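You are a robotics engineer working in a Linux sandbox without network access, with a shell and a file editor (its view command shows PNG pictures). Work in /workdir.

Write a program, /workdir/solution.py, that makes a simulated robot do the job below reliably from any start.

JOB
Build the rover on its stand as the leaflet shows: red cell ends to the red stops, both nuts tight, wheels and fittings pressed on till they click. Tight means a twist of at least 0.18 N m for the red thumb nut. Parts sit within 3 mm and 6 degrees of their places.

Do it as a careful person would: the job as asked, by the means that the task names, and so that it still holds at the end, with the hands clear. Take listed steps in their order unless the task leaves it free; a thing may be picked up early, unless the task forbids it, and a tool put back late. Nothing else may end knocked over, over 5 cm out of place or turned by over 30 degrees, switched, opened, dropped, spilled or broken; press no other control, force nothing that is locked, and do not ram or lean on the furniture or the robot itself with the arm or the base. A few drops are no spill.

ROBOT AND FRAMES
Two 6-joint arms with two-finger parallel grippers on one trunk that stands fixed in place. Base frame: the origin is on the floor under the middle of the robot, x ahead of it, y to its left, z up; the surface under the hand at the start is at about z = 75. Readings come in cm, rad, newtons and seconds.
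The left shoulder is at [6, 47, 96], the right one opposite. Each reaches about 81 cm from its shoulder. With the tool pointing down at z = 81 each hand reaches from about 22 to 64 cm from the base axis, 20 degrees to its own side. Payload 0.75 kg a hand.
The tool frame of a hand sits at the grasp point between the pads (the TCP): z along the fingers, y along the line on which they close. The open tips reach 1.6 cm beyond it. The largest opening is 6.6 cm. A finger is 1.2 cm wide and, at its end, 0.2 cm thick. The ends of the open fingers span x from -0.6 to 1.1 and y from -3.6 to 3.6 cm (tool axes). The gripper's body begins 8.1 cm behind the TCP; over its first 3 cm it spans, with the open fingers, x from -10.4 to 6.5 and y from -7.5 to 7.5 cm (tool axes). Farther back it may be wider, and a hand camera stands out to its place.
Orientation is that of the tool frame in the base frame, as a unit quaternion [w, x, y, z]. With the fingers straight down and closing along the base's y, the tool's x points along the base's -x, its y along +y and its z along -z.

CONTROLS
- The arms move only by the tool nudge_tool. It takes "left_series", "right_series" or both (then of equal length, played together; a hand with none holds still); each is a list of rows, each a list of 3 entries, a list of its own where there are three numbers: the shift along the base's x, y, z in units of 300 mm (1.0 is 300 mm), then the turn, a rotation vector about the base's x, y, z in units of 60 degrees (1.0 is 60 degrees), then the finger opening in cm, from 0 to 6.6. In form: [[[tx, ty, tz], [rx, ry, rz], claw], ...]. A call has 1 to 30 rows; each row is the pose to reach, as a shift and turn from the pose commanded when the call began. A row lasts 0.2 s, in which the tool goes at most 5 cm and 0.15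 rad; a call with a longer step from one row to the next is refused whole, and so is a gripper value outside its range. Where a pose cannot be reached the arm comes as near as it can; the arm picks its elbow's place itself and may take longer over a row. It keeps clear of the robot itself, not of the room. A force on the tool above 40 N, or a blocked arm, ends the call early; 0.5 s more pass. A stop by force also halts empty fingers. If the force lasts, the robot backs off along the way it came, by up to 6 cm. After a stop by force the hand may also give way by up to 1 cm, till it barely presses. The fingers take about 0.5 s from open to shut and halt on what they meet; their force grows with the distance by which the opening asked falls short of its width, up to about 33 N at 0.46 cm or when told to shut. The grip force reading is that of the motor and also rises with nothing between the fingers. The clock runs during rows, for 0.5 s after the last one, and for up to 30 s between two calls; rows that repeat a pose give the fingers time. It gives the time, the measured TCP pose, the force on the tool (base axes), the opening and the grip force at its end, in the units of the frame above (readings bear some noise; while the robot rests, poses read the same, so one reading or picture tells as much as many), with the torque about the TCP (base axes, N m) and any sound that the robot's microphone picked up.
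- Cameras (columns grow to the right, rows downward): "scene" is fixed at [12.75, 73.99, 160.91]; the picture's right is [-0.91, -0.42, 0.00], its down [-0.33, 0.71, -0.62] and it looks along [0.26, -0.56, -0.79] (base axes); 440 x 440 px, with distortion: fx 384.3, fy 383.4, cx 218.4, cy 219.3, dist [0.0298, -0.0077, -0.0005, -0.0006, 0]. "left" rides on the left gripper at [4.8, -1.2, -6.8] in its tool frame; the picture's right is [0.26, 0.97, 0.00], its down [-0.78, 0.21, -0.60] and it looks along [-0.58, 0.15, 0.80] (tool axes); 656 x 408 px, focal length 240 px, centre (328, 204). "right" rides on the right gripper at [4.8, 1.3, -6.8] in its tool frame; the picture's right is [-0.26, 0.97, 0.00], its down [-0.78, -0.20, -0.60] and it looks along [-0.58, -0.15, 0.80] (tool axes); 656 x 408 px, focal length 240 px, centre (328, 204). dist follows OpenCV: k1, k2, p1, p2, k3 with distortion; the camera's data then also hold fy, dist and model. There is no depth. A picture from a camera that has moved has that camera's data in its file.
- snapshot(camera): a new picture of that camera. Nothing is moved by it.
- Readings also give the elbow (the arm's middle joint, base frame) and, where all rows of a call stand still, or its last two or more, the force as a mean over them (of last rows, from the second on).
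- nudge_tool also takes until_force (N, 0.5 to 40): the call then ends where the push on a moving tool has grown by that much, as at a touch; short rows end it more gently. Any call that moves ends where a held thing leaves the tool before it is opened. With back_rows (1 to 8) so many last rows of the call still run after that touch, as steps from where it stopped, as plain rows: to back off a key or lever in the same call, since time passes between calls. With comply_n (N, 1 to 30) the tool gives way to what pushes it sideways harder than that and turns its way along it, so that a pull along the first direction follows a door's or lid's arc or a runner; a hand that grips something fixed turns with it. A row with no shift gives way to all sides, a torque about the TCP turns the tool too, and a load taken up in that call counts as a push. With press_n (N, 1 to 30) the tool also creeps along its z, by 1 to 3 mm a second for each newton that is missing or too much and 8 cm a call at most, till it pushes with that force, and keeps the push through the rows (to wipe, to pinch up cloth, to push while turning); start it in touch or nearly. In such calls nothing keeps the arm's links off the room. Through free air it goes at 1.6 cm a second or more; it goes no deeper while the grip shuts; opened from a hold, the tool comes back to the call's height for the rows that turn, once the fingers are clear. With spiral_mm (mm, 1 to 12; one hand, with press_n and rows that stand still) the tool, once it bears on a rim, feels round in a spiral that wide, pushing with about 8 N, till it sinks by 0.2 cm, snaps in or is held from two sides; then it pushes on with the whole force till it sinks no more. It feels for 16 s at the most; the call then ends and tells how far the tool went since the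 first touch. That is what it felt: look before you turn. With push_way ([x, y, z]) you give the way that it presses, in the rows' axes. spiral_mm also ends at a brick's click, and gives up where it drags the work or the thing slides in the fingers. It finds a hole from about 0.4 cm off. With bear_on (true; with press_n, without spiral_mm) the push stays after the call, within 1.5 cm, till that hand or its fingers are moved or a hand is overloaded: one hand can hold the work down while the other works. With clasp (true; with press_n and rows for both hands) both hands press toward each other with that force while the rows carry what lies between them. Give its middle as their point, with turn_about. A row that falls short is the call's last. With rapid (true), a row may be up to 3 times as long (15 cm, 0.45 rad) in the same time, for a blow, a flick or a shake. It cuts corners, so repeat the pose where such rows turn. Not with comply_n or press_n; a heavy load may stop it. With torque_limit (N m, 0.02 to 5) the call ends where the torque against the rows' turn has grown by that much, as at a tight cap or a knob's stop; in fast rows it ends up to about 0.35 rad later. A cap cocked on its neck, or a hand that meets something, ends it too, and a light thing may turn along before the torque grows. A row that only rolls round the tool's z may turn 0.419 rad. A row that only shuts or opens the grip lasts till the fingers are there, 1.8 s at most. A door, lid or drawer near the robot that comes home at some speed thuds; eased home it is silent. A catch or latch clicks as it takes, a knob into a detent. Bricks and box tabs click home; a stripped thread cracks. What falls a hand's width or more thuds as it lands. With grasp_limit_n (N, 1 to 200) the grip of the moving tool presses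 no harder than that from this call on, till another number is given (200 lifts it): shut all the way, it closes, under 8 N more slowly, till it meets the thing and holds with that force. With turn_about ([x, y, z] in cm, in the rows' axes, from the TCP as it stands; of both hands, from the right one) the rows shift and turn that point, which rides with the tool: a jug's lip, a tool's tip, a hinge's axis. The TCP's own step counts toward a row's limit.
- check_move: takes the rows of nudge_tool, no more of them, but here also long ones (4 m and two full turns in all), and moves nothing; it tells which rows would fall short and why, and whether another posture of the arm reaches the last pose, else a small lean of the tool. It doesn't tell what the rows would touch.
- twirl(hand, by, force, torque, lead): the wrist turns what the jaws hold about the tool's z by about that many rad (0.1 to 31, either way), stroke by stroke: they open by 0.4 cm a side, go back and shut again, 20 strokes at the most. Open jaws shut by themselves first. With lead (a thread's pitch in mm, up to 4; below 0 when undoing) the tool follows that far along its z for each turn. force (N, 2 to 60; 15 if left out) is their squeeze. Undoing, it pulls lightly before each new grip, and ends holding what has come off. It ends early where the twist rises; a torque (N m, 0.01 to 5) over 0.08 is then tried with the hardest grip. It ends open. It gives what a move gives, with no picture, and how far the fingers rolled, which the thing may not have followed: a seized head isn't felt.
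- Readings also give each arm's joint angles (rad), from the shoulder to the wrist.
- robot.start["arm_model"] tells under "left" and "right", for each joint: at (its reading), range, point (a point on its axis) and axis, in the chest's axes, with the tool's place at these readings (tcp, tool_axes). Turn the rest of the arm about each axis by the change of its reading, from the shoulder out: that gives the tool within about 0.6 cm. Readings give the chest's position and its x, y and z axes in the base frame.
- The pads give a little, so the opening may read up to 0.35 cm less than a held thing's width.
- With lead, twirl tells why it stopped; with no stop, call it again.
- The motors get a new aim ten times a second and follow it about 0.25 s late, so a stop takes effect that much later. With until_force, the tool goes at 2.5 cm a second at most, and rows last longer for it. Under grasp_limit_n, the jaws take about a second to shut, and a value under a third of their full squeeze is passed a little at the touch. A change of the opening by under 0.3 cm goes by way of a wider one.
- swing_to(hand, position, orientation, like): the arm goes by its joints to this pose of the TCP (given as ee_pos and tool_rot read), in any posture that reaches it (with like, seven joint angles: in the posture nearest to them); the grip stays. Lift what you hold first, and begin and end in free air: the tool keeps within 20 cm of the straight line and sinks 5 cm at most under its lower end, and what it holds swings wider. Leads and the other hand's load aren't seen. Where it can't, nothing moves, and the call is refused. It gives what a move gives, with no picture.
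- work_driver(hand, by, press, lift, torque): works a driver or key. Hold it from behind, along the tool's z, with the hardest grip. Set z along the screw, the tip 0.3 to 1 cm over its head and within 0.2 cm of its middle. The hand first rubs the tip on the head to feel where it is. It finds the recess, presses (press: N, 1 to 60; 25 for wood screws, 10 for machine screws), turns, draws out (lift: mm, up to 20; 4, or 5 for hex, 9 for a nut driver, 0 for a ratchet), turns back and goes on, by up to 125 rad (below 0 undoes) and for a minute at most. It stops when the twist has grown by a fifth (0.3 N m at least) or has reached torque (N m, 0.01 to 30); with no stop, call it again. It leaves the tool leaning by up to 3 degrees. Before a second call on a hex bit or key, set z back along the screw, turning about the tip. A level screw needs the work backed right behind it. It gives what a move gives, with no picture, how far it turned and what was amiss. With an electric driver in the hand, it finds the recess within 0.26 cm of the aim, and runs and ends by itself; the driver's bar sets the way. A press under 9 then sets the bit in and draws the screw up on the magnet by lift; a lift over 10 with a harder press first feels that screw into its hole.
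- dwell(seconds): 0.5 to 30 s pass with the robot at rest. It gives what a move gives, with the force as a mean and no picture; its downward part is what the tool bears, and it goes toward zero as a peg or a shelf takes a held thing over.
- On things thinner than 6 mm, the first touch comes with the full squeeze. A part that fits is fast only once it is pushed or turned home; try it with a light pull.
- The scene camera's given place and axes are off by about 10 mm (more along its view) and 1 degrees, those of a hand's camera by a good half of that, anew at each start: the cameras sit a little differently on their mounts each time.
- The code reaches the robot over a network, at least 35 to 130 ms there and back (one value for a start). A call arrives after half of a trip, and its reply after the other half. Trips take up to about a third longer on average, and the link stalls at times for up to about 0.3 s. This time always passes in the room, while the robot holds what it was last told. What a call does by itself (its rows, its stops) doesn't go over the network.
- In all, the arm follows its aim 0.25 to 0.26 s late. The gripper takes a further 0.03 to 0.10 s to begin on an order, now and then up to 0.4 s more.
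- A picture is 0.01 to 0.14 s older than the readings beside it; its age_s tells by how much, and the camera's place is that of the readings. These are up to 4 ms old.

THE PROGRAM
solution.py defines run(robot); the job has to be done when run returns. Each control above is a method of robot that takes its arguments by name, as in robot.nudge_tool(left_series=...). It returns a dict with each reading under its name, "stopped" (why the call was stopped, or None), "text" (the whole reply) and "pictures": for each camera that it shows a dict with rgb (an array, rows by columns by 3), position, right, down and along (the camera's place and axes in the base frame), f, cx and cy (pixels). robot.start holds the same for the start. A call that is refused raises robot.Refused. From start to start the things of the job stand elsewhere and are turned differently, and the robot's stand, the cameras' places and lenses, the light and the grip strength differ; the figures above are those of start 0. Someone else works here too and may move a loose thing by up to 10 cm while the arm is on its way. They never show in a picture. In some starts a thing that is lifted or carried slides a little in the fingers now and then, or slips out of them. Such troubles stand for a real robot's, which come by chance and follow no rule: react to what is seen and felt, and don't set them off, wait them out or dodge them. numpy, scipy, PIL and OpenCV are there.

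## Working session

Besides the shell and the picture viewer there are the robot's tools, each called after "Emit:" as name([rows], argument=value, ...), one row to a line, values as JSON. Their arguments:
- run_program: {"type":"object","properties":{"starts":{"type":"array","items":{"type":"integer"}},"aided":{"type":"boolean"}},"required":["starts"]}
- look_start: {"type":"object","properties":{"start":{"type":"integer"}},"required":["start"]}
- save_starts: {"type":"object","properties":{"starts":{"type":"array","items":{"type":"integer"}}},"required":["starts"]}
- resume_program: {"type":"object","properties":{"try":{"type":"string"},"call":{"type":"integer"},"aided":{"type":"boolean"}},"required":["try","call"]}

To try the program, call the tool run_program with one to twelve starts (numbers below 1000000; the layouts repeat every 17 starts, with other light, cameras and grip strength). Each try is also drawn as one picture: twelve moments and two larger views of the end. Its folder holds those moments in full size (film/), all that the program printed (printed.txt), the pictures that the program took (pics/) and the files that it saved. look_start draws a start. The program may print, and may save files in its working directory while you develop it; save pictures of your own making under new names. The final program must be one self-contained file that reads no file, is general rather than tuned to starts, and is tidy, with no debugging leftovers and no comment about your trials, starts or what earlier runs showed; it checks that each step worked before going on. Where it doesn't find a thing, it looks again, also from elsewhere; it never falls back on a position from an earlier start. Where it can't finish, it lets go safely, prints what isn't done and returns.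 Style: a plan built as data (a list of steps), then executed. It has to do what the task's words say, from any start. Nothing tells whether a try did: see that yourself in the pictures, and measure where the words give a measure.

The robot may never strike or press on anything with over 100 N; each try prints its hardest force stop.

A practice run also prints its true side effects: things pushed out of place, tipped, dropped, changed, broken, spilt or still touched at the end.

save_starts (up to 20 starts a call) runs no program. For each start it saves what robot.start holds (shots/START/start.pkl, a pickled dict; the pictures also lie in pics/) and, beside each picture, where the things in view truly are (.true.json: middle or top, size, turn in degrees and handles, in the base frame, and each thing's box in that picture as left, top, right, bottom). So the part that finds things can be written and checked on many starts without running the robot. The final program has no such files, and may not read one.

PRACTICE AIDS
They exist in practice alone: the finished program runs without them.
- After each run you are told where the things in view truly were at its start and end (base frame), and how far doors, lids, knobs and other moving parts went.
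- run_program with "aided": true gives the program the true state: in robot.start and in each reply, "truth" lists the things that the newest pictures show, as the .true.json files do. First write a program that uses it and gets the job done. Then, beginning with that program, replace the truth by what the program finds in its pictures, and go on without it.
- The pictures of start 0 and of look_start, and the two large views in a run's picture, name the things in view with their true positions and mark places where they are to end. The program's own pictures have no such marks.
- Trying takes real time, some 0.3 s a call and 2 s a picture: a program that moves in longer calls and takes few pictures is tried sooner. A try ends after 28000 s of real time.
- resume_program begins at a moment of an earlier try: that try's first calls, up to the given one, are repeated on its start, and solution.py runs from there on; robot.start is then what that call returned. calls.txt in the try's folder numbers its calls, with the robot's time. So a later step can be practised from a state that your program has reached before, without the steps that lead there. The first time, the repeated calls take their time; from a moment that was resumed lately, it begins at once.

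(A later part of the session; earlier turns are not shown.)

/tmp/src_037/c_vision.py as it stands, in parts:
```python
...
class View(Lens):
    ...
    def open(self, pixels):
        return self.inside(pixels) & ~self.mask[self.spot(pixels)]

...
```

Emit:
run_program(starts=[101,102,103,104,105,107,108,109,111,114,116,117])

```text
start 101: the program ran to its end; ended at 1430 s after 939 calls; force stops 0; side effects: none; picture: runs/038_start101/film.png
truly, at the start (base frame, cm): build stand middle [47.5, 25.0, 76.8], turned -90.0 degrees; orange chassis middle [47.8, 61.4, 77.4], turned -89.0 degrees; blue deck middle [52.2, 41.4, 77.7], turned -102.0 degrees; gear motor middle [48.1, 4.3, 76.6], turned -172.0 degrees; gear motor middle [48.1, -4.9, 76.6], turned -172.0 degrees; gear motor middle [42.7, 4.3, 76.6], turned -172.0 degrees; gear motor middle [42.7, -4.9, 76.6], turned -172.0 degrees; teal cell middle [48.1, -13.9, 76.3], turned -159.0 degrees; teal cell middle [42.7, -13.9, 76.3], turned -159.0 degrees; rover wheel middle [55.1, 5.8, 78.4], turned -103.0 degrees; rover wheel middle [55.1, -0.9, 78.4], turned -103.0 degrees; rover wheel middle [55.1, -7.6, 78.4], turned -103.0 degrees; rover wheel middle [55.1, -14.3, 78.4], turned -103.0 degrees; red thumb nut middle [29.8, 69.4, 76.0], turned -169.0 degrees; red thumb nut middle [34.3, 21.6, 75.8], turned -130.0 degrees; white bumper middle [33.4, 61.2, 76.7], turned -89.0 degrees
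truly, at the end (base frame, cm): orange chassis middle [46.5, 25.0, 79.8], turned -89.0 degrees; blue deck middle [47.5, 25.1, 82.2], turned -89.0 degrees; rover wheel middle [41.3, 17.4, 79.5], turned -179.0 degrees; rover wheel middle [41.3, 32.5, 79.4], turned 1.0 degrees; rover wheel middle [53.7, 17.5, 79.4], turned -180.0 degrees; rover wheel middle [53.6, 32.7, 79.4], turned -2.0 degrees; red thumb nut middle [47.5, 20.3, 81.9], turned 33.0 degrees; red thumb nut middle [47.4, 29.7, 81.9], turned 166.0 degrees; white bumper middle [36.7, 24.9, 79.7], turned -89.0 degrees; green rover board middle [52.9, 25.1, 82.5], turned -90.0 degrees; round laser scanner middle [45.1, 25.0, 84.7], turned -39.0 degrees; blue sonar sensor middle [39.2, 25.0, 83.0], turned -89.0 degrees; black aerial middle [55.7, 20.7, 85.8], turned 39.0 degrees; yellow lead middle [32.6, -39.8, 75.7]; white lead middle [40.8, -39.9, 75.7]; rover frame tray middle [45.0, 54.5, 77.0], turned -89.0 degrees
BUILT

start 102: the program ran to its end; ended at 1694 s after 1091 calls; force stops 0; side effects: none; picture: runs/038_start102/film.png
truly, at the start (base frame, cm): build stand middle [53.2, 13.3, 76.8], turned -72.0 degrees; orange chassis middle [47.2, 56.1, 77.4], turned -87.0 degrees; blue deck middle [49.5, 39.5, 77.7], turned 96.0 degrees; gear motor middle [48.1, -0.7, 76.6], turned -173.0 degrees; gear motor middle [48.1, -9.9, 76.6], turned -173.0 degrees; gear motor middle [42.7, -0.7, 76.6], turned -173.0 degrees; gear motor middle [42.7, -9.9, 76.6], turned -173.0 degrees; teal cell middle [48.1, -18.9, 76.3], turned -161.0 degrees; teal cell middle [42.7, -18.9, 76.3], turned -161.0 degrees; rover wheel middle [55.1, 0.8, 78.4], turned -104.0 degrees; rover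 wheel middle [55.1, -5.9, 78.4], turned -104.0 degrees; rover wheel middle [55.1, -12.6, 78.4], turned -104.0 degrees; rover wheel middle [55.1, -19.3, 78.4], turned -104.0 degrees; red thumb nut middle [28.7, 31.0, 75.8], turned 156.0 degrees; white bumper middle [32.8, 55.4, 76.7], turned -87.0 degrees; green rover board middle [39.2, 13.7, 76.1], turned -178.0 degrees
truly, at the end (base frame, cm): orange chassis middle [50.2, 14.5, 79.8], turned 97.0 degrees; blue deck middle [49.3, 14.4, 82.2], turned 97.0 degrees; rover wheel middle [54.4, 22.7, 79.4], turned 7.0 degrees; rover wheel middle [56.3, 7.6, 79.4], turned 15.0 degrees; rover wheel middle [42.2, 21.1, 79.4], turned -172.0 degrees; rover wheel middle [44.1, 6.0, 79.4], turned 8.0 degrees; red thumb nut middle [48.6, 19.0, 81.9], turned -46.0 degrees; red thumb nut middle [49.9, 9.7, 81.9], turned 143.0 degrees; white bumper middle [60.0, 15.8, 79.6], turned 97.0 degrees; green rover board middle [43.9, 13.7, 82.5], turned 97.0 degrees; round laser scanner middle [51.6, 14.7, 84.7], turned 50.0 degrees; blue sonar sensor middle [57.5, 15.5, 83.0], turned 97.0 degrees; black aerial middle [40.6, 17.8, 85.8], turned 28.0 degrees; yellow lead middle [32.6, -44.8, 75.7]; white lead middle [40.8, -44.9, 75.7]; yellow plug middle [30.4, -34.7, 76.0], turned 180.0 degrees
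[232] fit the rear right motor: the fingers don't get round the motor
[705] fit the sensor: no grip takes the sensor to its place
[714] fit the sensor: no grip takes the sensor to its place
BUILT

start 103: the program ran to its end; ended at 655 s after 417 calls; force stops 0; side effects: none; picture: runs/038_start103/film.png
truly, at the start (base frame, cm): build stand middle [54.9, 25.7, 76.8], turned 94.0 degrees; orange chassis middle [52.8, 69.8, 77.4], turned -91.0 degrees; blue deck middle [53.4, 56.0, 77.7], turned -91.0 degrees; gear motor middle [53.1, 9.3, 76.6], turned -173.0 degrees; gear motor middle [53.1, 0.1, 76.6], turned -173.0 degrees; gear motor middle [47.7, 9.3, 76.6], turned -173.0 degrees; gear motor middle [47.7, 0.1, 76.6], turned -173.0 degrees; teal cell middle [53.1, -8.9, 76.3], turned -161.0 degrees; teal cell middle [47.7, -8.9, 76.3], turned -161.0 degrees; rover wheel middle [60.1, 10.8, 78.4], turned -104.0 degrees; rover wheel middle [60.1, 4.1, 78.4], turned -104.0 degrees; rover wheel middle [60.1, -2.6, 78.4], turned -104.0 degrees; rover wheel middle [60.1, -9.3, 78.4], turned -104.0 degrees; red thumb nut middle [52.8, 43.2, 75.8], turned 157.0 degrees; red thumb nut middle [48.2, 37.3, 75.8], turned 66.0 degrees; white bumper middle [48.2, 79.6, 76.4], turned -18.0 degrees
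truly, at the end (base frame, cm): build stand middle [54.8, 25.7, 76.8], turned 93.0 degrees; orange chassis middle [55.8, 25.8, 79.8], turned 94.0 degrees; blue deck middle [53.4, 56.0, 77.7], turned -91.0 degrees; gear motor middle [61.2, 22.5, 79.4], turned -176.0 degrees; gear motor middle [48.8, 21.7, 79.4], turned -169.0 degrees; gear motor middle [60.8, 29.8, 79.5], turned 4.0 degrees; gear motor middle [48.5, 29.0, 79.4], turned 4.0 degrees; teal cell middle [52.8, 25.7, 79.1], turned -176.0 degrees; teal cell middle [56.8, 25.8, 79.1], turned -176.0 degrees; rover wheel middle [60.3, 10.8, 78.4], turned 0.0 degrees; rover wheel middle [60.4, 4.1, 78.4], turned 0.0 degrees; rover wheel middle [60.3, -2.6, 78.4], turned 0.0 degrees; rover wheel middle [60.4, -9.3, 78.4], turned 1.0 degrees; red thumb nut middle [52.8, 43.2, 75.8], turned 157.0 degrees; red thumb nut middle [48.2, 37.3, 75.8], turned 66.0 degrees; white bumper middle [48.2, 79.6, 76.4], turned -18.0 degrees
[330] fit the bumper: the fingers don't close on the bumper alone
[354] fit the bumper: the bumper isn't where it was
[358] fit the bumper: no grip takes the bumper to its place
[376] fit the bumper: the bumper isn't where it was
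[380] fit the bumper: no grip takes the bumper to its place
[411] fit the bumper: the bumper isn't where it was
FAILED fit the bumper

start 104: the program ran to its end; ended at 2133 s after 1397 calls; force stops 0; side effects: none; picture: runs/038_start104/film.png
truly, at the start (base frame, cm): build stand middle [47.5, 20.0, 76.8], turned -90.0 degrees; orange chassis middle [47.4, 56.3, 77.4], turned -90.0 degrees; blue deck middle [50.6, 37.6, 77.7], turned -158.0 degrees; gear motor middle [48.1, -0.7, 76.6], turned -172.0 degrees; gear motor middle [48.1, -9.9, 76.6], turned -172.0 degrees; gear motor middle [42.7, -0.7, 76.6], turned -172.0 degrees; gear motor middle [42.7, -9.9, 76.6], turned -172.0 degrees; teal cell middle [48.1, -18.9, 76.3], turned -160.0 degrees; teal cell middle [42.7, -18.9, 76.3], turned -160.0 degrees; rover wheel middle [55.1, 0.8, 78.4], turned -103.0 degrees; rover wheel middle [55.1, -5.9, 78.4], turned -103.0 degrees; rover wheel middle [55.1, -12.6, 78.4], turned -103.0 degrees; rover wheel middle [55.1, -19.3, 78.4], turned -103.0 degrees; red thumb nut middle [28.1, 31.3, 75.8], turned -119.0 degrees; red thumb nut middle [34.9, 13.8, 75.8], turned 72.0 degrees; white bumper middle [32.1, 53.9, 76.7], turned -105.0 degrees
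truly, at the end (base frame, cm): blue deck middle [47.3, 20.6, 82.2], turned 87.0 degrees; rover wheel middle [40.6, 13.3, 79.4], turned -4.0 degrees; rover wheel middle [53.1, 12.6, 79.4], turned -3.0 degrees; rover wheel middle [41.5, 28.5, 79.4], turned -3.0 degrees; rover wheel middle [53.8, 27.8, 79.5], turned -3.0 degrees; red thumb nut middle [47.5, 25.2, 81.9], turned 40.0 degrees; red thumb nut middle [47.0, 15.9, 81.9], turned -28.0 degrees; white bumper middle [58.0, 20.0, 79.6], turned 87.0 degrees; green rover board middle [41.9, 20.9, 82.5], turned 87.0 degrees; round laser scanner middle [49.7, 20.5, 84.7], turned -50.0 degrees; blue sonar sensor middle [55.5, 20.1, 83.0], turned 87.0 degrees; black aerial middle [39.3, 25.6, 85.8], turned 145.0 degrees; yellow lead middle [32.6, -44.8, 75.7]; white lead middle [40.8, -44.9, 75.7]; yellow plug middle [30.4, -34.7, 76.0], turned 180.0 degrees; yellow plug middle [34.8, -34.7, 76.0], turned -180.0 degrees
[804] fit the board: the board doesn't go in
[906] fit the board: the board doesn't go in
[914] regroup: the left arm stopped: left hand out of reach, approached as far as the
[917] regroup: the left arm stopped: stopped in row 11 (left hand): the held thing le
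[918] regroup: the board slipped out
[1269] fit the rear left wheel: no clear way for the hand
[1322] fit the rear right wheel: the wheel isn't where it was
[1328] fit the rear right wheel: no grip takes the wheel to its place
[1334] fit the rear right wheel: no grip takes the wheel to its place
BUILT

start 105: the program ran to its end; ended at 1583 s after 1025 calls; force stops 0; side effects: none; picture: runs/038_start105/film.png
truly, at the start (base frame, cm): build stand middle [47.5, 15.0, 76.8], turned -90.0 degrees; orange chassis middle [47.4, 51.4, 77.4], turned -90.0 degrees; blue deck middle [50.7, 31.2, 77.7], turned -113.0 degrees; gear motor middle [48.1, -5.7, 76.6], turned -173.0 degrees; gear motor middle [48.1, -14.9, 76.6], turned -173.0 degrees; gear motor middle [42.7, -5.7, 76.6], turned -173.0 degrees; gear motor middle [42.7, -14.9, 76.6], turned -173.0 degrees; teal cell middle [48.1, -23.9, 76.3], turned -161.0 degrees; teal cell middle [42.7, -23.9, 76.3], turned -161.0 degrees; rover wheel middle [55.1, -4.2, 78.4], turned -104.0 degrees; rover wheel middle [55.1, -10.9, 78.4], turned -104.0 degrees; rover wheel middle [55.1, -17.6, 78.4], turned -104.0 degrees; rover wheel middle [55.1, -24.3, 78.4], turned -104.0 degrees; red thumb nut middle [29.1, 26.9, 75.8], turned -142.0 degrees; red thumb nut middle [30.6, 3.6, 75.8], turned 70.0 degrees; white bumper middle [33.1, 51.3, 76.7], turned -90.0 degrees
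truly, at the end (base frame, cm): orange chassis middle [48.3, 15.1, 79.8], turned 89.0 degrees; blue deck middle [47.4, 15.2, 82.2], turned 89.0 degrees; rover wheel middle [53.7, 22.6, 79.4], turned -1.0 degrees; rover wheel middle [53.4, 7.4, 79.4], turned -2.0 degrees; rover wheel middle [41.4, 22.8, 79.4], turned 179.0 degrees; rover wheel middle [41.1, 7.7, 79.4], turned -1.0 degrees; red thumb nut middle [47.4, 19.8, 81.9], turned -38.0 degrees; red thumb nut middle [47.3, 10.4, 81.9], turned 162.0 degrees; white bumper middle [58.2, 15.0, 79.6], turned 89.0 degrees; green rover board middle [42.0, 15.3, 82.5], turned 89.0 degrees; round laser scanner middle [49.8, 15.2, 84.7], turned 92.0 degrees; blue sonar sensor middle [55.7, 15.1, 83.0], turned 89.0 degrees; black aerial middle [39.2, 19.9, 85.8], turned -22.0 degrees; yellow lead middle [32.6, -49.8, 75.7]; yellow plug middle [30.4, -39.6, 76.0], turned 180.0 degrees; yellow plug middle [34.8, -39.6, 76.0], turned -180.0 degrees
BUILT

start 107: the program ran to its end; ended at 1801 s after 1184 calls; force stops 0; side effects: none; picture: runs/038_start107/film.png
truly, at the start (base frame, cm): build stand middle [51.6, 14.9, 76.8], turned -77.0 degrees; orange chassis middle [52.4, 56.3, 77.4], turned -90.0 degrees; blue deck middle [50.6, 37.4, 77.7], turned 9.0 degrees; gear motor middle [54.5, 0.1, 76.6], turned -174.0 degrees; gear motor middle [54.4, -9.1, 76.6], turned -174.0 degrees; gear motor middle [49.1, 0.2, 76.6], turned -174.0 degrees; gear motor middle [49.0, -9.0, 76.6], turned -174.0 degrees; teal cell middle [54.2, -18.1, 76.3], turned -161.0 degrees; teal cell middle [48.8, -18.0, 76.3], turned -161.0 degrees; rover wheel middle [61.5, 1.4, 78.4], turned -104.0 degrees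; rover wheel middle [61.4, -5.3, 78.4], turned -104.0 degrees; rover wheel middle [61.3, -12.0, 78.4], turned -104.0 degrees; rover wheel middle [61.2, -18.7, 78.4], turned -104.0 degrees; red thumb nut middle [38.6, 23.2, 75.8], turned -90.0 degrees; red thumb nut middle [39.4, 9.2, 75.8], turned -174.0 degrees; white bumper middle [31.7, 58.7, 76.4], turned 98.0 degrees
truly, at the end (base frame, cm): orange chassis middle [51.1, 18.5, 79.8], turned 87.0 degrees; blue deck middle [50.2, 18.6, 82.2], turned 88.0 degrees; rover wheel middle [56.6, 25.9, 79.4], turned -1.0 degrees; rover wheel middle [56.0, 10.7, 79.4], turned 177.0 degrees; rover wheel middle [44.3, 26.4, 79.4], turned 178.0 degrees; rover wheel middle [43.7, 11.3, 79.4], turned -2.0 degrees; red thumb nut middle [50.4, 23.3, 81.9], turned -164.0 degrees; red thumb nut middle [50.0, 13.9, 81.9], turned 41.0 degrees; white bumper middle [61.0, 18.1, 79.6], turned 88.0 degrees; green rover board middle [44.8, 18.8, 82.5], turned 88.0 degrees; round laser scanner middle [52.6, 18.5, 84.7], turned 63.0 degrees; blue sonar sensor middle [58.5, 18.2, 83.0], turned 87.0 degrees; black aerial middle [42.2, 23.4, 85.8], turned 87.0 degrees; yellow lead middle [37.6, -44.8, 75.7]; yellow plug middle [35.4, -34.7, 76.0], turned 180.0 degrees; yellow plug middle [39.8, -34.7, 76.0], turned -180.0 degrees
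[606] tighten the left nut: the left arm stopped: stopped in row 2 (left hand): the held thing lef
[625] tighten the left nut: the left arm stopped: stopped in row 3 (left hand): the held thing lef
BUILT

start 108: the program ran to its end; ended at 2443 s after 1227 calls; force stops 0; side effects: none; picture: runs/038_start108/film.png
truly, at the start (base frame, cm): build stand middle [54.7, 16.4, 76.8], turned -10.0 degrees; orange chassis middle [47.3, 51.3, 77.4], turned -90.0 degrees; blue deck middle [48.3, 37.5, 77.7], turned -90.0 degrees; gear motor middle [48.1, -5.7, 76.6], turned -174.0 degrees; gear motor middle [48.1, -14.9, 76.6], turned -174.0 degrees; gear motor middle [42.7, -5.7, 76.6], turned -174.0 degrees; gear motor middle [42.7, -14.9, 76.6], turned -174.0 degrees; teal cell middle [48.1, -23.9, 76.3], turned -162.0 degrees; teal cell middle [42.7, -23.9, 76.3], turned -162.0 degrees; rover wheel middle [55.1, -4.2, 78.4], turned -104.0 degrees; rover wheel middle [55.1, -10.9, 78.4], turned -104.0 degrees; rover wheel middle [55.1, -17.6, 78.4], turned -104.0 degrees; rover wheel middle [55.1, -24.3, 78.4], turned -104.0 degrees; red thumb nut middle [27.5, 45.4, 75.8], turned 16.0 degrees; red thumb nut middle [32.2, 16.2, 75.8], turned -160.0 degrees; white bumper middle [45.3, 62.0, 76.4], turned 8.0 degrees
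truly, at the end (base frame, cm): orange chassis middle [51.8, 17.4, 79.8], turned 8.0 degrees; blue deck middle [51.7, 18.3, 82.2], turned 8.0 degrees; gear motor middle [48.9, 11.7, 79.5], turned 98.0 degrees; gear motor middle [47.2, 24.0, 79.4], turned 98.0 degrees; rover wheel middle [56.4, -4.8, 78.4], turned -3.0 degrees; rover wheel middle [56.1, -11.5, 78.4], turned -3.0 degrees; rover wheel middle [55.9, -18.1, 78.4], turned -2.0 degrees; rover wheel middle [55.7, -24.8, 78.4], turned -4.0 degrees; red thumb nut middle [56.3, 19.0, 81.9], turned 145.0 degrees; red thumb nut middle [47.0, 17.7, 81.9], turned -55.0 degrees; white bumper middle [53.1, 7.7, 79.6], turned 8.0 degrees; green rover board middle [69.9, -22.8, 76.1], turned 110.0 degrees; round laser scanner middle [26.9, -21.3, 77.0], turned -75.0 degrees; blue sonar sensor middle [52.8, 10.1, 83.0], turned 7.0 degrees; black aerial middle [35.5, -25.9, 79.9], turned -91.0 degrees; yellow lead middle [32.6, -49.8, 75.7]
[108] fit the front left motor: the left arm stopped: stopped in row 8 (left hand): the held thing lef
[109] regroup: the motor slipped out
[197] fit the front right motor: a pose is out of reach
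[202] fit the front right motor: a pose is out of reach
[257] fit the rear left motor: a pose is out of reach
[339] fit the rear right motor: the left arm stopped: stopped in row 9 (left hand): the held thing lef
[340] regroup: the motor slipped out
[899] fit the board: the board couldn't be taken
[965] fit the board: the board couldn't be taken
[1029] fit the board: the board couldn't be taken
[1093] fit the board: the board couldn't be taken
[1157] fit the board: the board couldn't be taken
[1221] fit the board: the board couldn't be taken
FAILED fit the board

start 109: the program ran to its end; ended at 1372 s after 879 calls; force stops 0; side effects: none; picture: runs/038_start109/film.png
truly, at the start (base frame, cm): build stand middle [33.5, 30.8, 76.8], turned 178.0 degrees; orange chassis middle [47.4, 66.3, 77.4], turned -90.0 degrees; blue deck middle [47.7, 46.5, 77.7], turned 97.0 degrees; gear motor middle [48.1, 9.3, 76.6], turned -174.0 degrees; gear motor middle [48.1, 0.1, 76.6], turned -174.0 degrees; gear motor middle [42.7, 9.3, 76.6], turned -174.0 degrees; gear motor middle [42.7, 0.1, 76.6], turned -174.0 degrees; teal cell middle [48.1, -8.9, 76.3], turned -161.0 degrees; teal cell middle [42.7, -8.9, 76.3], turned -161.0 degrees; rover wheel middle [55.1, 10.8, 78.4], turned -104.0 degrees; rover wheel middle [55.1, 4.1, 78.4], turned -104.0 degrees; rover wheel middle [55.1, -2.6, 78.4], turned -104.0 degrees; rover wheel middle [55.1, -9.3, 78.4], turned -104.0 degrees; red thumb nut middle [28.1, 75.8, 75.8], turned -164.0 degrees; red thumb nut middle [27.2, 57.0, 75.8], turned 170.0 degrees; white bumper middle [35.5, 58.2, 76.7], turned -166.0 degrees
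truly, at the end (base frame, cm): orange chassis middle [33.5, 29.8, 79.8], turned -2.0 degrees; blue deck middle [33.6, 30.8, 82.2], turned -2.0 degrees; gear motor middle [29.7, 24.7, 79.4], turned -6.0 degrees; gear motor middle [30.1, 37.1, 79.4], turned 89.0 degrees; rover wheel middle [41.0, 24.4, 79.4], turned -91.0 degrees; rover wheel middle [25.8, 24.9, 79.4], turned 88.0 degrees; rover wheel middle [41.3, 36.7, 79.4], turned -92.0 degrees; rover wheel middle [26.1, 37.1, 79.4], turned 89.0 degrees; red thumb nut middle [28.8, 30.9, 81.9], turned -64.0 degrees; red thumb nut middle [38.2, 30.6, 81.9], turned -112.0 degrees; white bumper middle [33.2, 20.0, 79.6], turned -2.0 degrees; green rover board middle [33.8, 36.2, 82.5], turned -2.0 degrees; round laser scanner middle [33.5, 28.4, 84.7], turned 72.0 degrees; blue sonar sensor middle [33.3, 22.5, 83.0], turned -2.0 degrees; black aerial middle [38.4, 38.8, 85.8], turned -143.0 degrees; yellow lead middle [32.6, -34.8, 75.7]
[826] fit the rear right wheel: the left arm stopped: left hand out of reach, approached as far as the
[832] fit the rear right wheel: the left arm stopped: left hand out of reach, approached as far as the
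BUILT

start 111: the program ran to its end; ended at 1426 s after 928 calls; force stops 0; side effects: none; picture: runs/038_start111/film.png
truly, at the start (base frame, cm): build stand middle [52.5, 15.0, 76.8], turned -90.0 degrees; orange chassis middle [52.3, 51.3, 77.4], turned -90.0 degrees; blue deck middle [54.6, 33.5, 77.7], turned -122.0 degrees; gear motor middle [53.1, -5.7, 76.6], turned -173.0 degrees; gear motor middle [53.1, -14.9, 76.6], turned -173.0 degrees; gear motor middle [47.7, -5.7, 76.6], turned -173.0 degrees; gear motor middle [47.7, -14.9, 76.6], turned -173.0 degrees; teal cell middle [53.1, -23.9, 76.3], turned -161.0 degrees; teal cell middle [47.7, -23.9, 76.3], turned -161.0 degrees; rover wheel middle [60.1, -4.2, 78.4], turned -104.0 degrees; rover wheel middle [60.1, -10.9, 78.4], turned -104.0 degrees; rover wheel middle [60.1, -17.6, 78.4], turned -104.0 degrees; rover wheel middle [60.1, -24.3, 78.4], turned -104.0 degrees; red thumb nut middle [35.5, 15.1, 75.8], turned 73.0 degrees; red thumb nut middle [33.0, 56.6, 75.8], turned -50.0 degrees; white bumper middle [31.9, 41.0, 76.4], turned 76.0 degrees
truly, at the end (base frame, cm): orange chassis middle [52.1, 14.9, 79.8], turned 84.0 degrees; blue deck middle [51.1, 15.0, 82.2], turned 84.0 degrees; gear motor middle [56.8, 10.8, 79.4], turned -109.0 degrees; gear motor middle [44.6, 12.1, 79.4], turned 174.0 degrees; gear motor middle [57.6, 18.0, 79.4], turned -6.0 degrees; gear motor middle [45.4, 19.4, 79.5], turned -7.0 degrees; rover wheel middle [61.3, -4.8, 78.4], turned -3.0 degrees; rover wheel middle [61.1, -11.4, 78.4], turned -3.0 degrees; rover wheel middle [61.0, -18.1, 78.4], turned -1.0 degrees; rover wheel middle [60.8, -24.8, 78.4], turned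 -1.0 degrees; red thumb nut middle [50.6, 10.4, 81.9], turned 165.0 degrees; red thumb nut middle [51.7, 19.7, 81.9], turned 28.0 degrees; white bumper middle [61.9, 13.8, 79.6], turned 84.0 degrees; green rover board middle [44.1, 65.6, 76.1], turned -150.0 degrees; round laser scanner middle [40.2, 5.6, 76.9], turned -176.0 degrees; blue sonar sensor middle [36.8, 70.9, 75.7], turned 30.0 degrees
[387] fit the rear cell: the left arm stopped: stopped in row 8 (left hand): the held thing lef
[388] regroup: the cell slipped out
[631] tighten the left nut: the left arm stopped: stopped in row 2 (left hand): the held thing lef
[812] tighten the right nut: the left arm stopped: stopped in row 2 (left hand): the held thing lef
[834] tighten the right nut: the left arm stopped: stopped in row 2 (left hand): the held thing lef
[860] tighten the right nut: the left arm stopped: stopped in row 6 (left hand): the held thing lef
[881] tighten the right nut: the nut isn't seen on its stud
[903] tighten the right nut: the left arm stopped: stopped in row 4 (left hand): the held thing lef
[920] tighten the right nut: the left arm stopped: stopped in row 6 (left hand): the held thing lef
FAILED tighten the right nut

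start 114: the program ran to its end; ended at 1708 s after 1099 calls; force stops 0; side effects: none; picture: runs/038_start114/film.png
truly, at the start (base frame, cm): build stand middle [53.7, 17.8, 76.8], turned 70.0 degrees; orange chassis middle [47.6, 52.1, 77.4], turned -89.0 degrees; blue deck middle [50.0, 36.1, 77.7], turned -110.0 degrees; gear motor middle [48.1, -5.7, 76.6], turned -173.0 degrees; gear motor middle [48.1, -14.9, 76.6], turned -173.0 degrees; gear motor middle [42.7, -5.7, 76.6], turned -173.0 degrees; gear motor middle [42.7, -14.9, 76.6], turned -173.0 degrees; teal cell middle [48.1, -23.9, 76.3], turned -161.0 degrees; teal cell middle [42.7, -23.9, 76.3], turned -161.0 degrees; rover wheel middle [55.1, -4.2, 78.4], turned -104.0 degrees; rover wheel middle [55.1, -10.9, 78.4], turned -104.0 degrees; rover wheel middle [55.1, -17.6, 78.4], turned -104.0 degrees; rover wheel middle [55.1, -24.3, 78.4], turned -104.0 degrees; red thumb nut middle [27.4, 25.4, 75.8], turned -89.0 degrees; red thumb nut middle [37.1, 24.2, 75.8], turned 52.0 degrees; white bumper middle [33.3, 51.7, 76.7], turned -89.0 degrees
truly, at the end (base frame, cm): build stand middle [53.7, 17.8, 76.8], turned 70.0 degrees; orange chassis middle [54.6, 17.5, 79.8], turned 68.0 degrees; blue deck middle [53.8, 17.8, 82.2], turned 68.0 degrees; gear motor middle [60.8, 18.9, 79.4], turned -21.0 degrees; rover wheel middle [62.2, 22.6, 79.4], turned -21.0 degrees; rover wheel middle [56.8, 8.5, 79.4], turned -21.0 degrees; rover wheel middle [50.7, 27.2, 79.4], turned 159.0 degrees; rover wheel middle [45.2, 13.0, 79.4], turned -21.0 degrees; red thumb nut middle [55.5, 22.2, 81.9], turned 68.0 degrees; red thumb nut middle [52.0, 13.5, 81.9], turned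 142.0 degrees; white bumper middle [63.8, 13.9, 79.6], turned 68.0 degrees; green rover board middle [48.8, 19.8, 82.5], turned 68.0 degrees; round laser scanner middle [56.0, 17.0, 84.7], turned 91.0 degrees; blue sonar sensor middle [61.5, 14.8, 83.0], turned 68.0 degrees; black aerial middle [47.8, 25.1, 85.8], turned 26.0 degrees; yellow lead middle [32.6, -49.8, 75.7]
[78] fit the front left motor: the left arm stopped: stopped in row 1 (left hand): the held thing lef
[79] regroup: the motor slipped out
[888] fit the front left wheel: the left arm stopped: left hand out of reach, approached as far as the
BUILT

start 116: the program ran to its end; ended at 1519 s after 970 calls; force stops 0; side effects: none; picture: runs/038_start116/film.png
truly, at the start (base frame, cm): build stand middle [53.1, 28.4, 76.8], turned -22.0 degrees; orange chassis middle [45.2, 70.4, 77.4], turned -87.0 degrees; blue deck middle [46.8, 56.7, 77.7], turned -87.0 degrees; gear motor middle [48.1, 9.3, 76.6], turned -159.0 degrees; gear motor middle [48.1, 0.1, 76.6], turned -159.0 degrees; gear motor middle [42.7, 9.3, 76.6], turned -159.0 degrees; gear motor middle [42.7, 0.1, 76.6], turned -159.0 degrees; teal cell middle [48.1, -8.9, 76.3], turned -145.0 degrees; teal cell middle [42.7, -8.9, 76.3], turned -145.0 degrees; rover wheel middle [55.1, 10.8, 78.4], turned -100.0 degrees; rover wheel middle [55.1, 4.1, 78.4], turned -100.0 degrees; rover wheel middle [55.1, -2.6, 78.4], turned -100.0 degrees; rover wheel middle [55.1, -9.3, 78.4], turned -100.0 degrees; red thumb nut middle [55.3, 41.8, 75.8], turned -33.0 degrees; red thumb nut middle [34.5, 39.5, 75.8], turned 124.0 degrees; white bumper middle [30.8, 69.7, 76.7], turned -87.0 degrees
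truly, at the end (base frame, cm): orange chassis middle [48.8, 29.2, 79.8], turned -39.0 degrees; blue deck middle [49.3, 29.9, 82.2], turned -39.0 degrees; rover wheel middle [51.4, 20.3, 79.5], turned 52.0 degrees; rover wheel middle [39.6, 29.9, 79.4], turned -129.0 degrees; rover wheel middle [59.1, 29.9, 79.4], turned -130.0 degrees; rover wheel middle [47.3, 39.4, 79.4], turned 52.0 degrees; red thumb nut middle [45.7, 32.8, 81.9], turned 48.0 degrees; red thumb nut middle [53.0, 27.0, 81.9], turned -123.0 degrees; white bumper middle [42.6, 21.5, 79.6], turned -39.0 degrees; green rover board middle [52.8, 34.1, 82.5], turned -40.0 degrees; round laser scanner middle [47.8, 28.1, 84.7], turned -84.0 degrees; blue sonar sensor middle [44.1, 23.5, 83.0], turned -40.0 degrees; black aerial middle [58.0, 33.4, 85.8], turned -23.0 degrees; yellow lead middle [32.6, -34.8, 75.7]; white lead middle [40.8, -34.8, 75.7]; rover frame tray middle [42.6, 63.5, 77.0], turned -87.0 degrees
[752] fit the scanner: the left arm stopped: stopped in row 4 (left hand): the held thing lef
[753] regroup: the lidar slipped out
[832] fit the front right wheel: the left arm stopped: stopped in row 7 (left hand): the held thing lef
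[833] regroup: the wheel slipped out
BUILT

start 117: the program ran to its end; ended at 519 s after 352 calls; force stops 0; side effects: none; picture: runs/038_start117/film.png
truly, at the start (base frame, cm): build stand middle [47.0, 31.1, 76.8], turned 180.0 degrees; orange chassis middle [52.4, 66.3, 77.4], turned -90.0 degrees; blue deck middle [53.3, 52.5, 77.7], turned -90.0 degrees; gear motor middle [53.1, 9.3, 76.6], turned -173.0 degrees; gear motor middle [53.1, 0.1, 76.6], turned -173.0 degrees; gear motor middle [47.7, 9.3, 76.6], turned -173.0 degrees; gear motor middle [47.7, 0.1, 76.6], turned -173.0 degrees; teal cell middle [53.1, -8.9, 76.3], turned -161.0 degrees; teal cell middle [47.7, -8.9, 76.3], turned -161.0 degrees; rover wheel middle [60.1, 10.8, 78.4], turned -104.0 degrees; rover wheel middle [60.1, 4.1, 78.4], turned -104.0 degrees; rover wheel middle [60.1, -2.6, 78.4], turned -104.0 degrees; rover wheel middle [60.1, -9.3, 78.4], turned -104.0 degrees; red thumb nut middle [37.1, 41.5, 75.8], turned -60.0 degrees; red thumb nut middle [31.4, 64.6, 75.8], turned -77.0 degrees; white bumper middle [38.0, 66.3, 76.7], turned -90.0 degrees
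truly, at the end (base frame, cm): orange chassis middle [47.0, 30.1, 79.8], turned 0.0 degrees; blue deck middle [50.4, 48.9, 77.7], turned -71.0 degrees; gear motor middle [43.3, 24.8, 79.4], turned 90.0 degrees; gear motor middle [43.4, 37.3, 79.4], turned 90.0 degrees; gear motor middle [50.6, 24.8, 79.4], turned -90.0 degrees; gear motor middle [50.6, 37.3, 79.5], turned -90.0 degrees; teal cell middle [47.0, 33.1, 79.1], turned 90.0 degrees; teal cell middle [46.9, 29.1, 79.1], turned -90.0 degrees; rover wheel middle [60.3, 10.7, 78.4], turned 0.0 degrees; rover wheel middle [60.3, 3.9, 78.4], turned 0.0 degrees; rover wheel middle [60.3, -2.8, 78.4], turned 0.0 degrees; rover wheel middle [60.5, -9.5, 78.4], turned -15.0 degrees; red thumb nut middle [37.1, 41.5, 75.8], turned -60.0 degrees; red thumb nut middle [31.4, 64.6, 75.8], turned -77.0 degrees; white bumper middle [47.0, 20.3, 79.6], turned 0.0 degrees; green rover board middle [35.7, 19.2, 76.1], turned -87.0 degrees
[317] fit the deck: the left arm stopped: stopped in row 9 (left hand): the held thing lef
[318] regroup: the deck slipped out
[324] fit the deck: no grip takes the deck to its place
[330] fit the deck: no grip takes the deck to its place
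[336] fit the deck: no grip takes the deck to its place
[342] fit the deck: no grip takes the deck to its place
[348] fit the deck: no grip takes the deck to its place
FAILED fit the deck
```

```bash
cd /workdir; cp -r src /tmp/src_038; awk -F'[][ ]' '$2>=770 && $2<=925' runs/038_start111/log.txt | grep -E 'roll|jaws|TROUBLE|STATE|settled|see deck' | cut -c1-110 | sed -E 's/ +/ /g' | head -150
```

```text
[770 1183s] roll -46 twist 0.06 [ 0.03 -0.04 -0.09]
[771 1186s] roll -46 twist 0.03 [ 0.02 -0.07 0. ]
[772 1188s] roll -46 twist 0.06 [-0.03 -0.07 -0.01]
[773 1190s] roll -46 twist 0.08 [-0.01 -0.12 -0.11]
[774 1192s] roll -46 twist 0.05 [-0.1 -0.08 -0.07]
[775 1194s] roll -46 twist 0.07 [-0.09 -0.06 -0.13]
[776 1195s] roll -9 twist 0.08 [-0.11 -0.04 -0.1 ]
[777 1197s] jaws left (3.75,) gap 3.68
[778 1197s] see deck True q1.05 sh0.54 n430 d [ 0.05 -0.02 0.02] [-0.1 0.1 0.9]
[781 1208s] roll 330 twist -0.05 [ 0.02 -0.02 0.53]
[784 1211s] settled [ 0.06 -0.06 0.06] [-0.2 -0.4 -0. ] F [-3.8 1.7 -0.6]
[785 1212s] jaws left (0,) gap 2.48
[786 1214s] roll -46 twist 0.02 [-0.01 -0.06 -0.18]
[787 1216s] roll -46 twist 0.06 [-0.02 -0.05 -0.17]
[788 1219s] roll -46 twist 0.04 [-0.01 -0.05 -0.24]
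[789 1221s] roll -46 twist 0.06 [-0.04 -0.05 -0.23]
[790 1223s] roll -46 twist 0.04 [-0.01 -0.08 -0.26]
[791 1225s] roll -46 twist 0.10 [-0.01 -0.06 -0.27]
[792 1227s] roll -46 twist 0.09 [-0.06 -0.03 -0.16]
[793 1228s] roll -9 twist 0.06 [-0.07 -0.02 -0.15]
[794 1230s] jaws left (3.75,) gap 3.78
[795 1230s] see deck True q1.11 sh0.54 n404 d [ 0.05 -0.02 0.02] [-0. -0. 0.8]
[798 1241s] roll 330 twist -0.05 [-0.11 0.11 0.08]
[801 1244s] settled [-0.28 0.24 0.16] [ 0.6 0.8 -0.3] F [-3.6 2.2 0.1]
[802 1244s] jaws left (0,) gap 2.45
[803 1247s] roll -46 twist 0.10 [-0.05 -0.31 -0.08]
[804 1249s] roll -46 twist 0.07 [-0.21 -0.22 -0.18]
[805 1251s] roll -46 twist 0.08 [-0.12 -0.08 -0.23]
[806 1254s] roll -46 twist 0.07 [ 0.02 0.11 -0.21]
[807 1256s] roll -46 twist 0.19 [ 0.1 0.52 -0.25]
[808 1257s] roll -6 twist 0.17 [ 0.21 0.59 -0.3 ]
[809 1258s] roll -6 twist 0.32 [ 0.36 0.65 -0.29]
[810 1259s] roll -6 twist 0.18 [ 0.43 0.7 -0.29]
[811 1260s] roll -6 twist 0.05 [ 0.72 0.86 -0.43]
[812 1261s] TROUBLE tighten the right nut the left arm stopped: stopped in row 2 (left hand): the held thing l
[814 1263s] jaws left (3.75,) gap 3.72
[818 1269s] see deck True q1.21 sh0.94 n346 d [-0.01 -0.02 0.02] [-0.1 -0. 0.5]
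[820 1276s] see deck True q1.08 sh0.79 n481 d [ 0.14 -0.04 -0.02] [-0.1 0. 0.6]
[822 1279s] roll 0 twist 0.00 [-0.12 -0.02 0.13]
[826 1283s] settled [ 0.09 0.01 -0.03] [ 0.1 -0.2 0.1] F [-6.4 4.6 0. ]
[827 1284s] jaws left (0,) gap 2.44
[828 1286s] roll -46 twist 0.40 [-0.16 -0.88 0.02]
[829 1287s] roll -6 twist 0.18 [-0.29 -1. 0.08]
[830 1288s] roll -6 twist 0.26 [-0.42 -1.06 0.06]
[831 1289s] roll -6 twist 0.11 [-0.62 -1.07 0.04]
[832 1290s] roll -6 twist 0.24 [-0.76 -1.11 0.01]
[833 1291s] roll -6 twist 0.07 [-0.81 -1.11 0.02]
[834 1292s] TROUBLE tighten the right nut the left arm stopped: stopped in row 2 (left hand): the held thing l
[836 1295s] jaws left (3.75,) gap 3.7
[840 1300s] see deck True q1.25 sh0.96 n357 d [-0.01 0.03 0. ] [-0.1 -0.1 -0.8]
[842 1306s] see deck True q1.11 sh0.63 n562 d [ 0.17 -0.38 -0.08] [-0.1 -0.1 -1. ]
[844 1310s] roll -12 twist 0.03 [ 0.08 -0.01 -0.47]
[847 1312s] settled [0.05 0.05 0. ] [-0.1 -0.1 0.1] F [-5.4 4.7 0.1]
[848 1313s] jaws left (0,) gap 2.49
[849 1316s] roll -46 twist 0.32 [-0.17 -0.04 -0.07]
[850 1317s] roll -6 twist 0.19 [-0.32 -0.07 -0.07]
[851 1318s] roll -6 twist 0.18 [-0.45 -0.05 -0.05]
[852 1319s] roll -6 twist 0.23 [-0.53 -0.04 -0.08]
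[853 1320s] roll -6 twist 0.18 [-0.65 0.03 -0.07]
[854 1321s] roll -6 twist 0.16 [-0.73 0.13 -0.08]
[855 1322s] roll -6 twist 0.26 [-0.81 0.18 -0.08]
[856 1322s] roll -6 twist 0.14 [-0.87 0.32 -0.06]
[857 1324s] roll -6 twist 0.17 [-0.92 0.41 -0.06]
[858 1324s] roll -6 twist 0.14 [-0.88 0.45 -0.08]
[859 1326s] roll -6 twist 0.16 [-0.78 0.48 -0.11]
[860 1327s] TROUBLE tighten the right nut the left arm stopped: stopped in row 6 (left hand): the held thing l
[862 1329s] jaws left (3.75,) gap 3.7
[866 1333s] see deck True q1.03 sh0.94 n358 d [-0.37 -0.35 -0. ] [ 0.4 -0.5 -2.8]
[868 1338s] see deck False q0.32 sh0.60 n529 d [0. 0. 0.] [0. 0. 0.]
[870 1342s] roll 5 twist -0.08 [-0.09 -0.47 0.97]
[872 1344s] settled [ 0.2 0.42 -0.99] [0.7 0.4 0.4] F [-6.6 4.1 5. ]
[873 1344s] jaws left (0,) gap 0.02
[874 1347s] roll -46 twist 0.08 [ 0.3 -0.72 1. ]
[875 1349s] roll -46 twist 0.07 [ 0.09 -1.06 1.03]
[876 1351s] roll -46 twist 0.09 [-0.33 -1.44 1. ]
[877 1353s] roll -46 twist 0.14 [-0.84 -1.54 1.01]
[878 1355s] roll -46 twist 0.10 [-0.89 -1.37 1.03]
[879 1356s] roll -5 twist 0.08 [-0.86 -1.32 1.03]
[880 1358s] jaws left (3.75,) gap 3.53
[881 1358s] see deck False q0.02 sh0.25 n84 d [0. 0. 0.] [0. 0. 0.]
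[881 1358s] TROUBLE tighten the right nut the nut isn't seen on its stud screw
[883 1360s] jaws left (3.75,) gap 3.73
[887 1366s] see deck True q1.06 sh0.93 n362 d [-0.32 -0.32 0. ] [ 0.3 -0.4 -2.4]
[889 1372s] see deck False q0.30 sh0.72 n625 d [0. 0. 0.] [0. 0. 0.]
[891 1375s] roll -0 twist 0.04 [ 0.08 -0.06 -0.03]
[891 1375s] settled [-0.08 0.06 0.03] [ 0.2 0.2 -0.1] F [ 8.7 -7.6 -1.4]
[892 1376s] jaws left (0,) gap 2.5
[893 1378s] roll -46 twist 0.28 [ 0.32 0. -0.03]
[894 1379s] roll -6 twist 0.20 [ 0.15 -0.06 0. ]
[895 1380s] roll -6 twist 0.23 [ 0.12 -0.13 0. ]
[896 1381s] roll -6 twist 0.27 [-0. -0.18 0.01]
[897 1382s] roll -6 twist 0.16 [ 0.03 -0.31 0.03]
[898 1383s] roll -6 twist 0.25 [-0.09 -0.37 0.03]
[899 1384s] roll -6 twist 0.17 [-0.05 -0.55 0.05]
[900 1385s] roll -6 twist 0.11 [-0.23 -0.66 0.09]
[901 1386s] roll -6 twist 0.16 [-0.34 -0.81 0.1 ]
[902 1387s] roll -6 twist 0.03 [-0.25 -1.12 0.13]
[903 1388s] TROUBLE tighten the right nut the left arm stopped: stopped in row 4 (left hand): the held thing l
[905 1390s] jaws left (3.75,) gap 3.69
[909 1394s] see deck False q0.03 sh0.93 n355 d [0. 0. 0.] [0. 0. 0.]
[911 1396s] see deck True q1.01 sh0.99 n399 d [ 1.44 0.4 -0.22] [ 2. -0.1 10.6]
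[913 1402s] see deck True q1.09 sh0.75 n475 d [-0.02 0.08 0.02] [-0. -0.2 0.2]
[915 1406s] roll -0 twist 0.03 [-0.03 0.09 -0.25]
[916 1407s] settled [ 0.01 -0.05 -0.06] [-0.1 -0. -0.1] F [-2. 2. -0.6]
[917 1408s] jaws left (0,) gap 2.46
[918 1410s] roll -46 twist 0.10 [-0.01 -0.68 0.11]
[919 1412s] roll -46 twist 0.04 [-0.97 -1.22 0.1 ]
[920 1414s] TROUBLE tighten the right nut the left arm stopped: stopped in row 6 (left hand): the held thing l
[922 1416s] jaws left (3.75,) gap 3.73
```

```bash
cd /workdir; cat > dev/nuts.py <<'EOF'
import sys,glob,re,numpy as np
for f in sorted(sum((glob.glob(f'/workdir/runs/{r}_*/log.txt') for r in sys.argv[1:]),[])):
    L=open(f).read(); 
    for m in re.finditer(r'STATE tighten the (\w+) nut(.*?)STATE',L,re.S):
        pre=L[:m.start()]; g=re.findall(r'route nut .*? (left|right) grip (\d+) lean (\d+)',pre)[-1]
        R=[(int(a),float(t),np.hypot(*map(float,v.split()[:2]))) for a,t,v in re.findall(r'roll (-\d+) twist (\S+) \[(.*?)\]',m.group(2))]
        tw=[t for a,t,_ in R]; k=next((i for i,t in enumerate(tw) if t-np.median(tw[:12])>0.09),len(tw))
        print(f.split('/')[-2][4:],m.group(1)[0],'lean',g[2],'free %.2f'%np.median(tw[:12]),'turned %d'%sum(-a for a,_,_ in R[:k]),'|',' '.join('%s%.0f/%.0f'%('*'*(a<-10),100*t,10*d) for a,t,d in R[k:k+16]),'T'*m.group(2).count('TROUBLE'))
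EOF
python dev/nuts.py 037 038 035 | cut -c1-200
```

```text
start53 l lean 5 free 0.07 turned 2160 | *21/0 30/1 29/2 28/3 
start53 r lean 11 free 0.06 turned 2144 | *16/0 20/1 28/1 30/1 35/1 
start58 l lean 6 free 0.08 turned 2160 | *29/1 19/1 24/1 39/1 28/1 
start58 r lean 1 free 0.08 turned 2172 | *33/2 36/2 28/3 19/3 29/3 
start66 l lean 1 free 0.04 turned 2114 | *14/3 17/3 19/3 29/3 29/4 24/5 21/5 23/6 40/6 
start66 r lean 5 free 0.06 turned 2114 | *16/1 19/1 19/1 23/2 29/3 28/4 24/4 15/5 23/5 31/5 
start71 l lean 1 free 0.08 turned 2160 | *26/2 22/3 25/4 18/5 39/6 39/6 48/6 
start71 r lean 5 free 0.07 turned 2156 | *22/1 13/0 22/1 34/1 26/2 36/3 29/4 
start74 l lean 5 free 0.07 turned 2160 | *17/2 17/2 23/2 28/2 22/1 16/2 25/3 32/3 36/3 
start74 r lean 3 free 0.07 turned 2155 | *23/3 14/3 21/3 24/3 21/4 17/5 24/6 26/6 44/6 47/7 22/8 47/9 
start85 l lean 0 free 0.06 turned 2142 | *21/1 18/0 22/0 29/1 32/1 31/2 
start85 r lean 3 free 0.06 turned 2170 | *38/1 34/2 26/2 
start89 l lean 4 free 0.07 turned 2160 | *25/1 30/2 27/1 18/2 20/2 28/2 
start89 r lean 10 free 0.08 turned 2161 | *24/1 18/1 26/2 37/3 29/4 25/6 40/6 
start90 l lean 10 free 0.07 turned 2167 | *36/0 40/0 36/0 
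start90 r lean 0 free 0.06 turned 2147 | *24/1 31/1 35/2 44/2 
start93 l lean 5 free 0.07 turned 2160 | *26/1 23/2 18/2 25/3 24/4 34/5 21/6 26/7 29/7 6/9 15/10 0/1 *16/1 *22/5 24/5 34/6 T
start93 r lean 2 free 0.07 turned 2172 | *16/1 20/1 10/1 23/1 24/2 14/2 18/3 20/4 31/5 41/5 27/6 
start95 l lean 21 free 0.07 turned 2161 | *17/1 19/1 18/2 32/2 24/2 18/2 17/2 23/2 24/2 13/1 20/1 27/1 22/1 18/1 19/1 19/1 T
start95 r lean 13 free 0.07 turned 2229 | *18/1 28/1 31/1 23/1 17/0 29/1 
start96 l lean 6 free 0.08 turned 2159 | *31/2 36/2 16/3 27/4 26/5 39/6 
start96 r lean 6 free 0.06 turned 2142 | *15/0 12/0 17/0 28/1 30/1 35/2 
start97 l lean 1 free 0.07 turned 2161 | *31/4 32/5 34/6 
start97 r lean 2 free 0.07 turned 2171 | *30/7 41/7 45/7 
start98 l lean 2 free 0.08 turned 2124 | *18/2 13/2 19/2 27/2 34/1 36/2 30/3 
start98 r lean 5 free 0.08 turned 2161 | *28/1 25/2 22/1 33/2 31/3 
start101 l lean 14 free 0.05 turned 2160 | *15/1 32/1 29/1 19/1 18/0 33/1 
start101 r lean 13 free 0.07 turned 2150 | *16/1 25/1 23/1 32/2 31/1 25/0 14/1 26/0 38/1 
start102 l lean 5 free 0.06 turned 2160 | *34/2 21/1 18/1 31/1 32/1 
start102 r lean 2 free 0.07 turned 2155 | *29/2 36/3 28/3 
start104 l lean 5 free 0.06 turned 2160 | *16/2 13/1 26/1 33/2 24/4 40/4 
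start104 r lean 13 free 0.07 turned 2155 | *20/0 20/1 28/0 23/1 22/0 16/0 33/1 24/2 34/4 
start105 l lean 1 free 0.07 turned 2159 | *32/1 30/1 6/2 24/3 30/3 
start105 r lean 2 free 0.06 turned 2155 | *25/1 23/1 32/1 36/1 41/2 
start107 l lean 22 free 0.07 turned 2240 | *19/7 16/8 18/9 14/10 28/11 16/13 15/14 24/15 18/16 5/0 *17/5 *20/14 10/15 13/15 10/15 3/14 TT
start107 r lean 6 free 0.05 turned 2162 | *19/2 17/3 22/4 21/5 25/5 33/6 24/6 9/8 41/8 
start108 l lean 6 free 0.07 turned 2160 | *21/3 31/3 34/3 24/4 13/3 23/3 30/3 
start108 r lean 2 free 0.07 turned 2155 | *26/1 22/1 28/0 38/1 42/2 
start109 l lean 6 free 0.07 turned 2154 | *25/1 26/1 21/2 28/2 32/2 29/2 
start109 r lean 2 free 0.06 turned 2131 | *15/0 19/0 23/0 27/0 32/1 30/2 
start111 l lean 6 free 0.07 turned 2115 | *16/0 13/0 19/0 15/0 12/1 17/0 21/0 20/0 20/1 13/2 23/1 28/1 14/2 17/4 24/5 29/6 T
start114 l lean 5 free 0.07 turned 2161 | *36/1 30/1 26/1 35/1 
start114 r lean 0 free 0.08 turned 2171 | *20/3 27/4 35/5 43/6 18/6 26/8 50/8 
start116 l lean 2 free 0.06 turned 2160 | *26/4 24/3 24/4 21/4 21/5 29/5 40/5 
start116 r lean 13 free 0.06 turned 2150 | *24/0 21/0 20/1 17/1 21/2 28/2 23/3 24/4 27/6 35/7 
```

```bash
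cd /workdir; ls runs/038_start111 | grep -v state_; ls runs/038_start111/film | head -30; sed -n 1,25p dev/redo.py | cut -c1-200; cat dev/tools.py | head -20 | cut -c1-200
```

```text
calls.txt
film
film.png
fits.pkl
log.txt
pics
printed.txt
replies.pkl
solution.py
views.pkl
00_0s.png
01_45s.png
02_115s.png
03_175s.png
04_247s.png
05_345s.png
06_483s.png
07_670s.png
08_922s.png
09_1076s.png
10_1261s.png
11_1426s.png
# helpers: load a saved state, redo fits on recorded pictures
exec(open('/workdir/dev/show.py').read().split("if __name__")[0])
class Unp(pickle.Unpickler):
    def persistent_load(s,p): return {'kind':lambda:KINDS[p[1]],'grip':lambda:GRIPS[KINDS[p[1][0]]][p[1][1]],'robot':lambda:None,'none':lambda:None,'class':lambda:globals()[p[1]]}[p[0]]()
def state(run,c): return Unp(open(f'/workdir/runs/{run}/state_{c}.pkl','rb')).load()
def fits(run): return pickle.load(open(f'/workdir/runs/{run}/fits.pkl','rb'))
def fitted(run,c,name): v=getview(run,c); return [v.camera@f[3] for f in fits(run) if f[0]==v.call and f[1]==name][-1]
def put(b,run,c,side):
    arm=b.arms[side]; v=getview(run,c); q=arm.linkage.joints(v.tool)-arm.tool.offsets
    arm.tool.take(q,arm.linkage.tool(q)[:3,3]); arm.gap=v.gap; arm.aim(v); v.block(v.blockers); return arm,v
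import sys,glob,pickle,json,os,time
for _f in sorted(glob.glob('/workdir/src/*.py')): exec(compile(open(_f).read(),_f,'exec'),globals())
np.set_printoptions(precision=2,suppress=True,linewidth=170)
def campose(p): return pose(p['position'],Rotation.from_matrix(np.array([p['right'],p['down'],p['along']]).T).as_matrix())
def draw(view,solids,others=(),scale=2,crop=None,text='',raw=False,ev=True):
    im=np.clip(view.rgb,0,255).astype(np.uint8)[:,:,::-1]
    o=Outline(view,solids,others,spacing=3,most=1500)
    if crop is None:
        if o.count: lo=o.pixels.min(0)-14; hi=o.pixels.max(0)+14
        else: lo,hi=np.array([0,0]),np.array([656,408])
        crop=[int(max(0,lo[0])),int(max(0,lo[1])),int(min(656,hi[0])),int(min(408,hi[1]))]
    if scale>50: scale=min(scale/(crop[2]-crop[0]),0.75*scale/(crop[3]-crop[1]))
    im=cv2.resize(im[crop[1]:crop[3],crop[0]:crop[2]],None,fx=scale,fy=scale,interpolation=cv2.INTER_CUBIC)
    if not raw and o.count:
        s,e=o.evidence(3); good=match(s,e,np.zeros(o.count),1.)[2]
        for p,g in zip(o.pixels,good):
            q=((p-crop[:2]+0.5)*scale-0.5)*16
            cv2.circle(im,(int(q[0]),int(q[1])),14,(0,255,0) if g>0.3 else (255,0,255),-1,cv2.LINE_AA,4)
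    im=im[::-1,::-1].copy(); cv2.putText(im,text,(3,14),0,0.5,(0,255,255),1)
    return im
```

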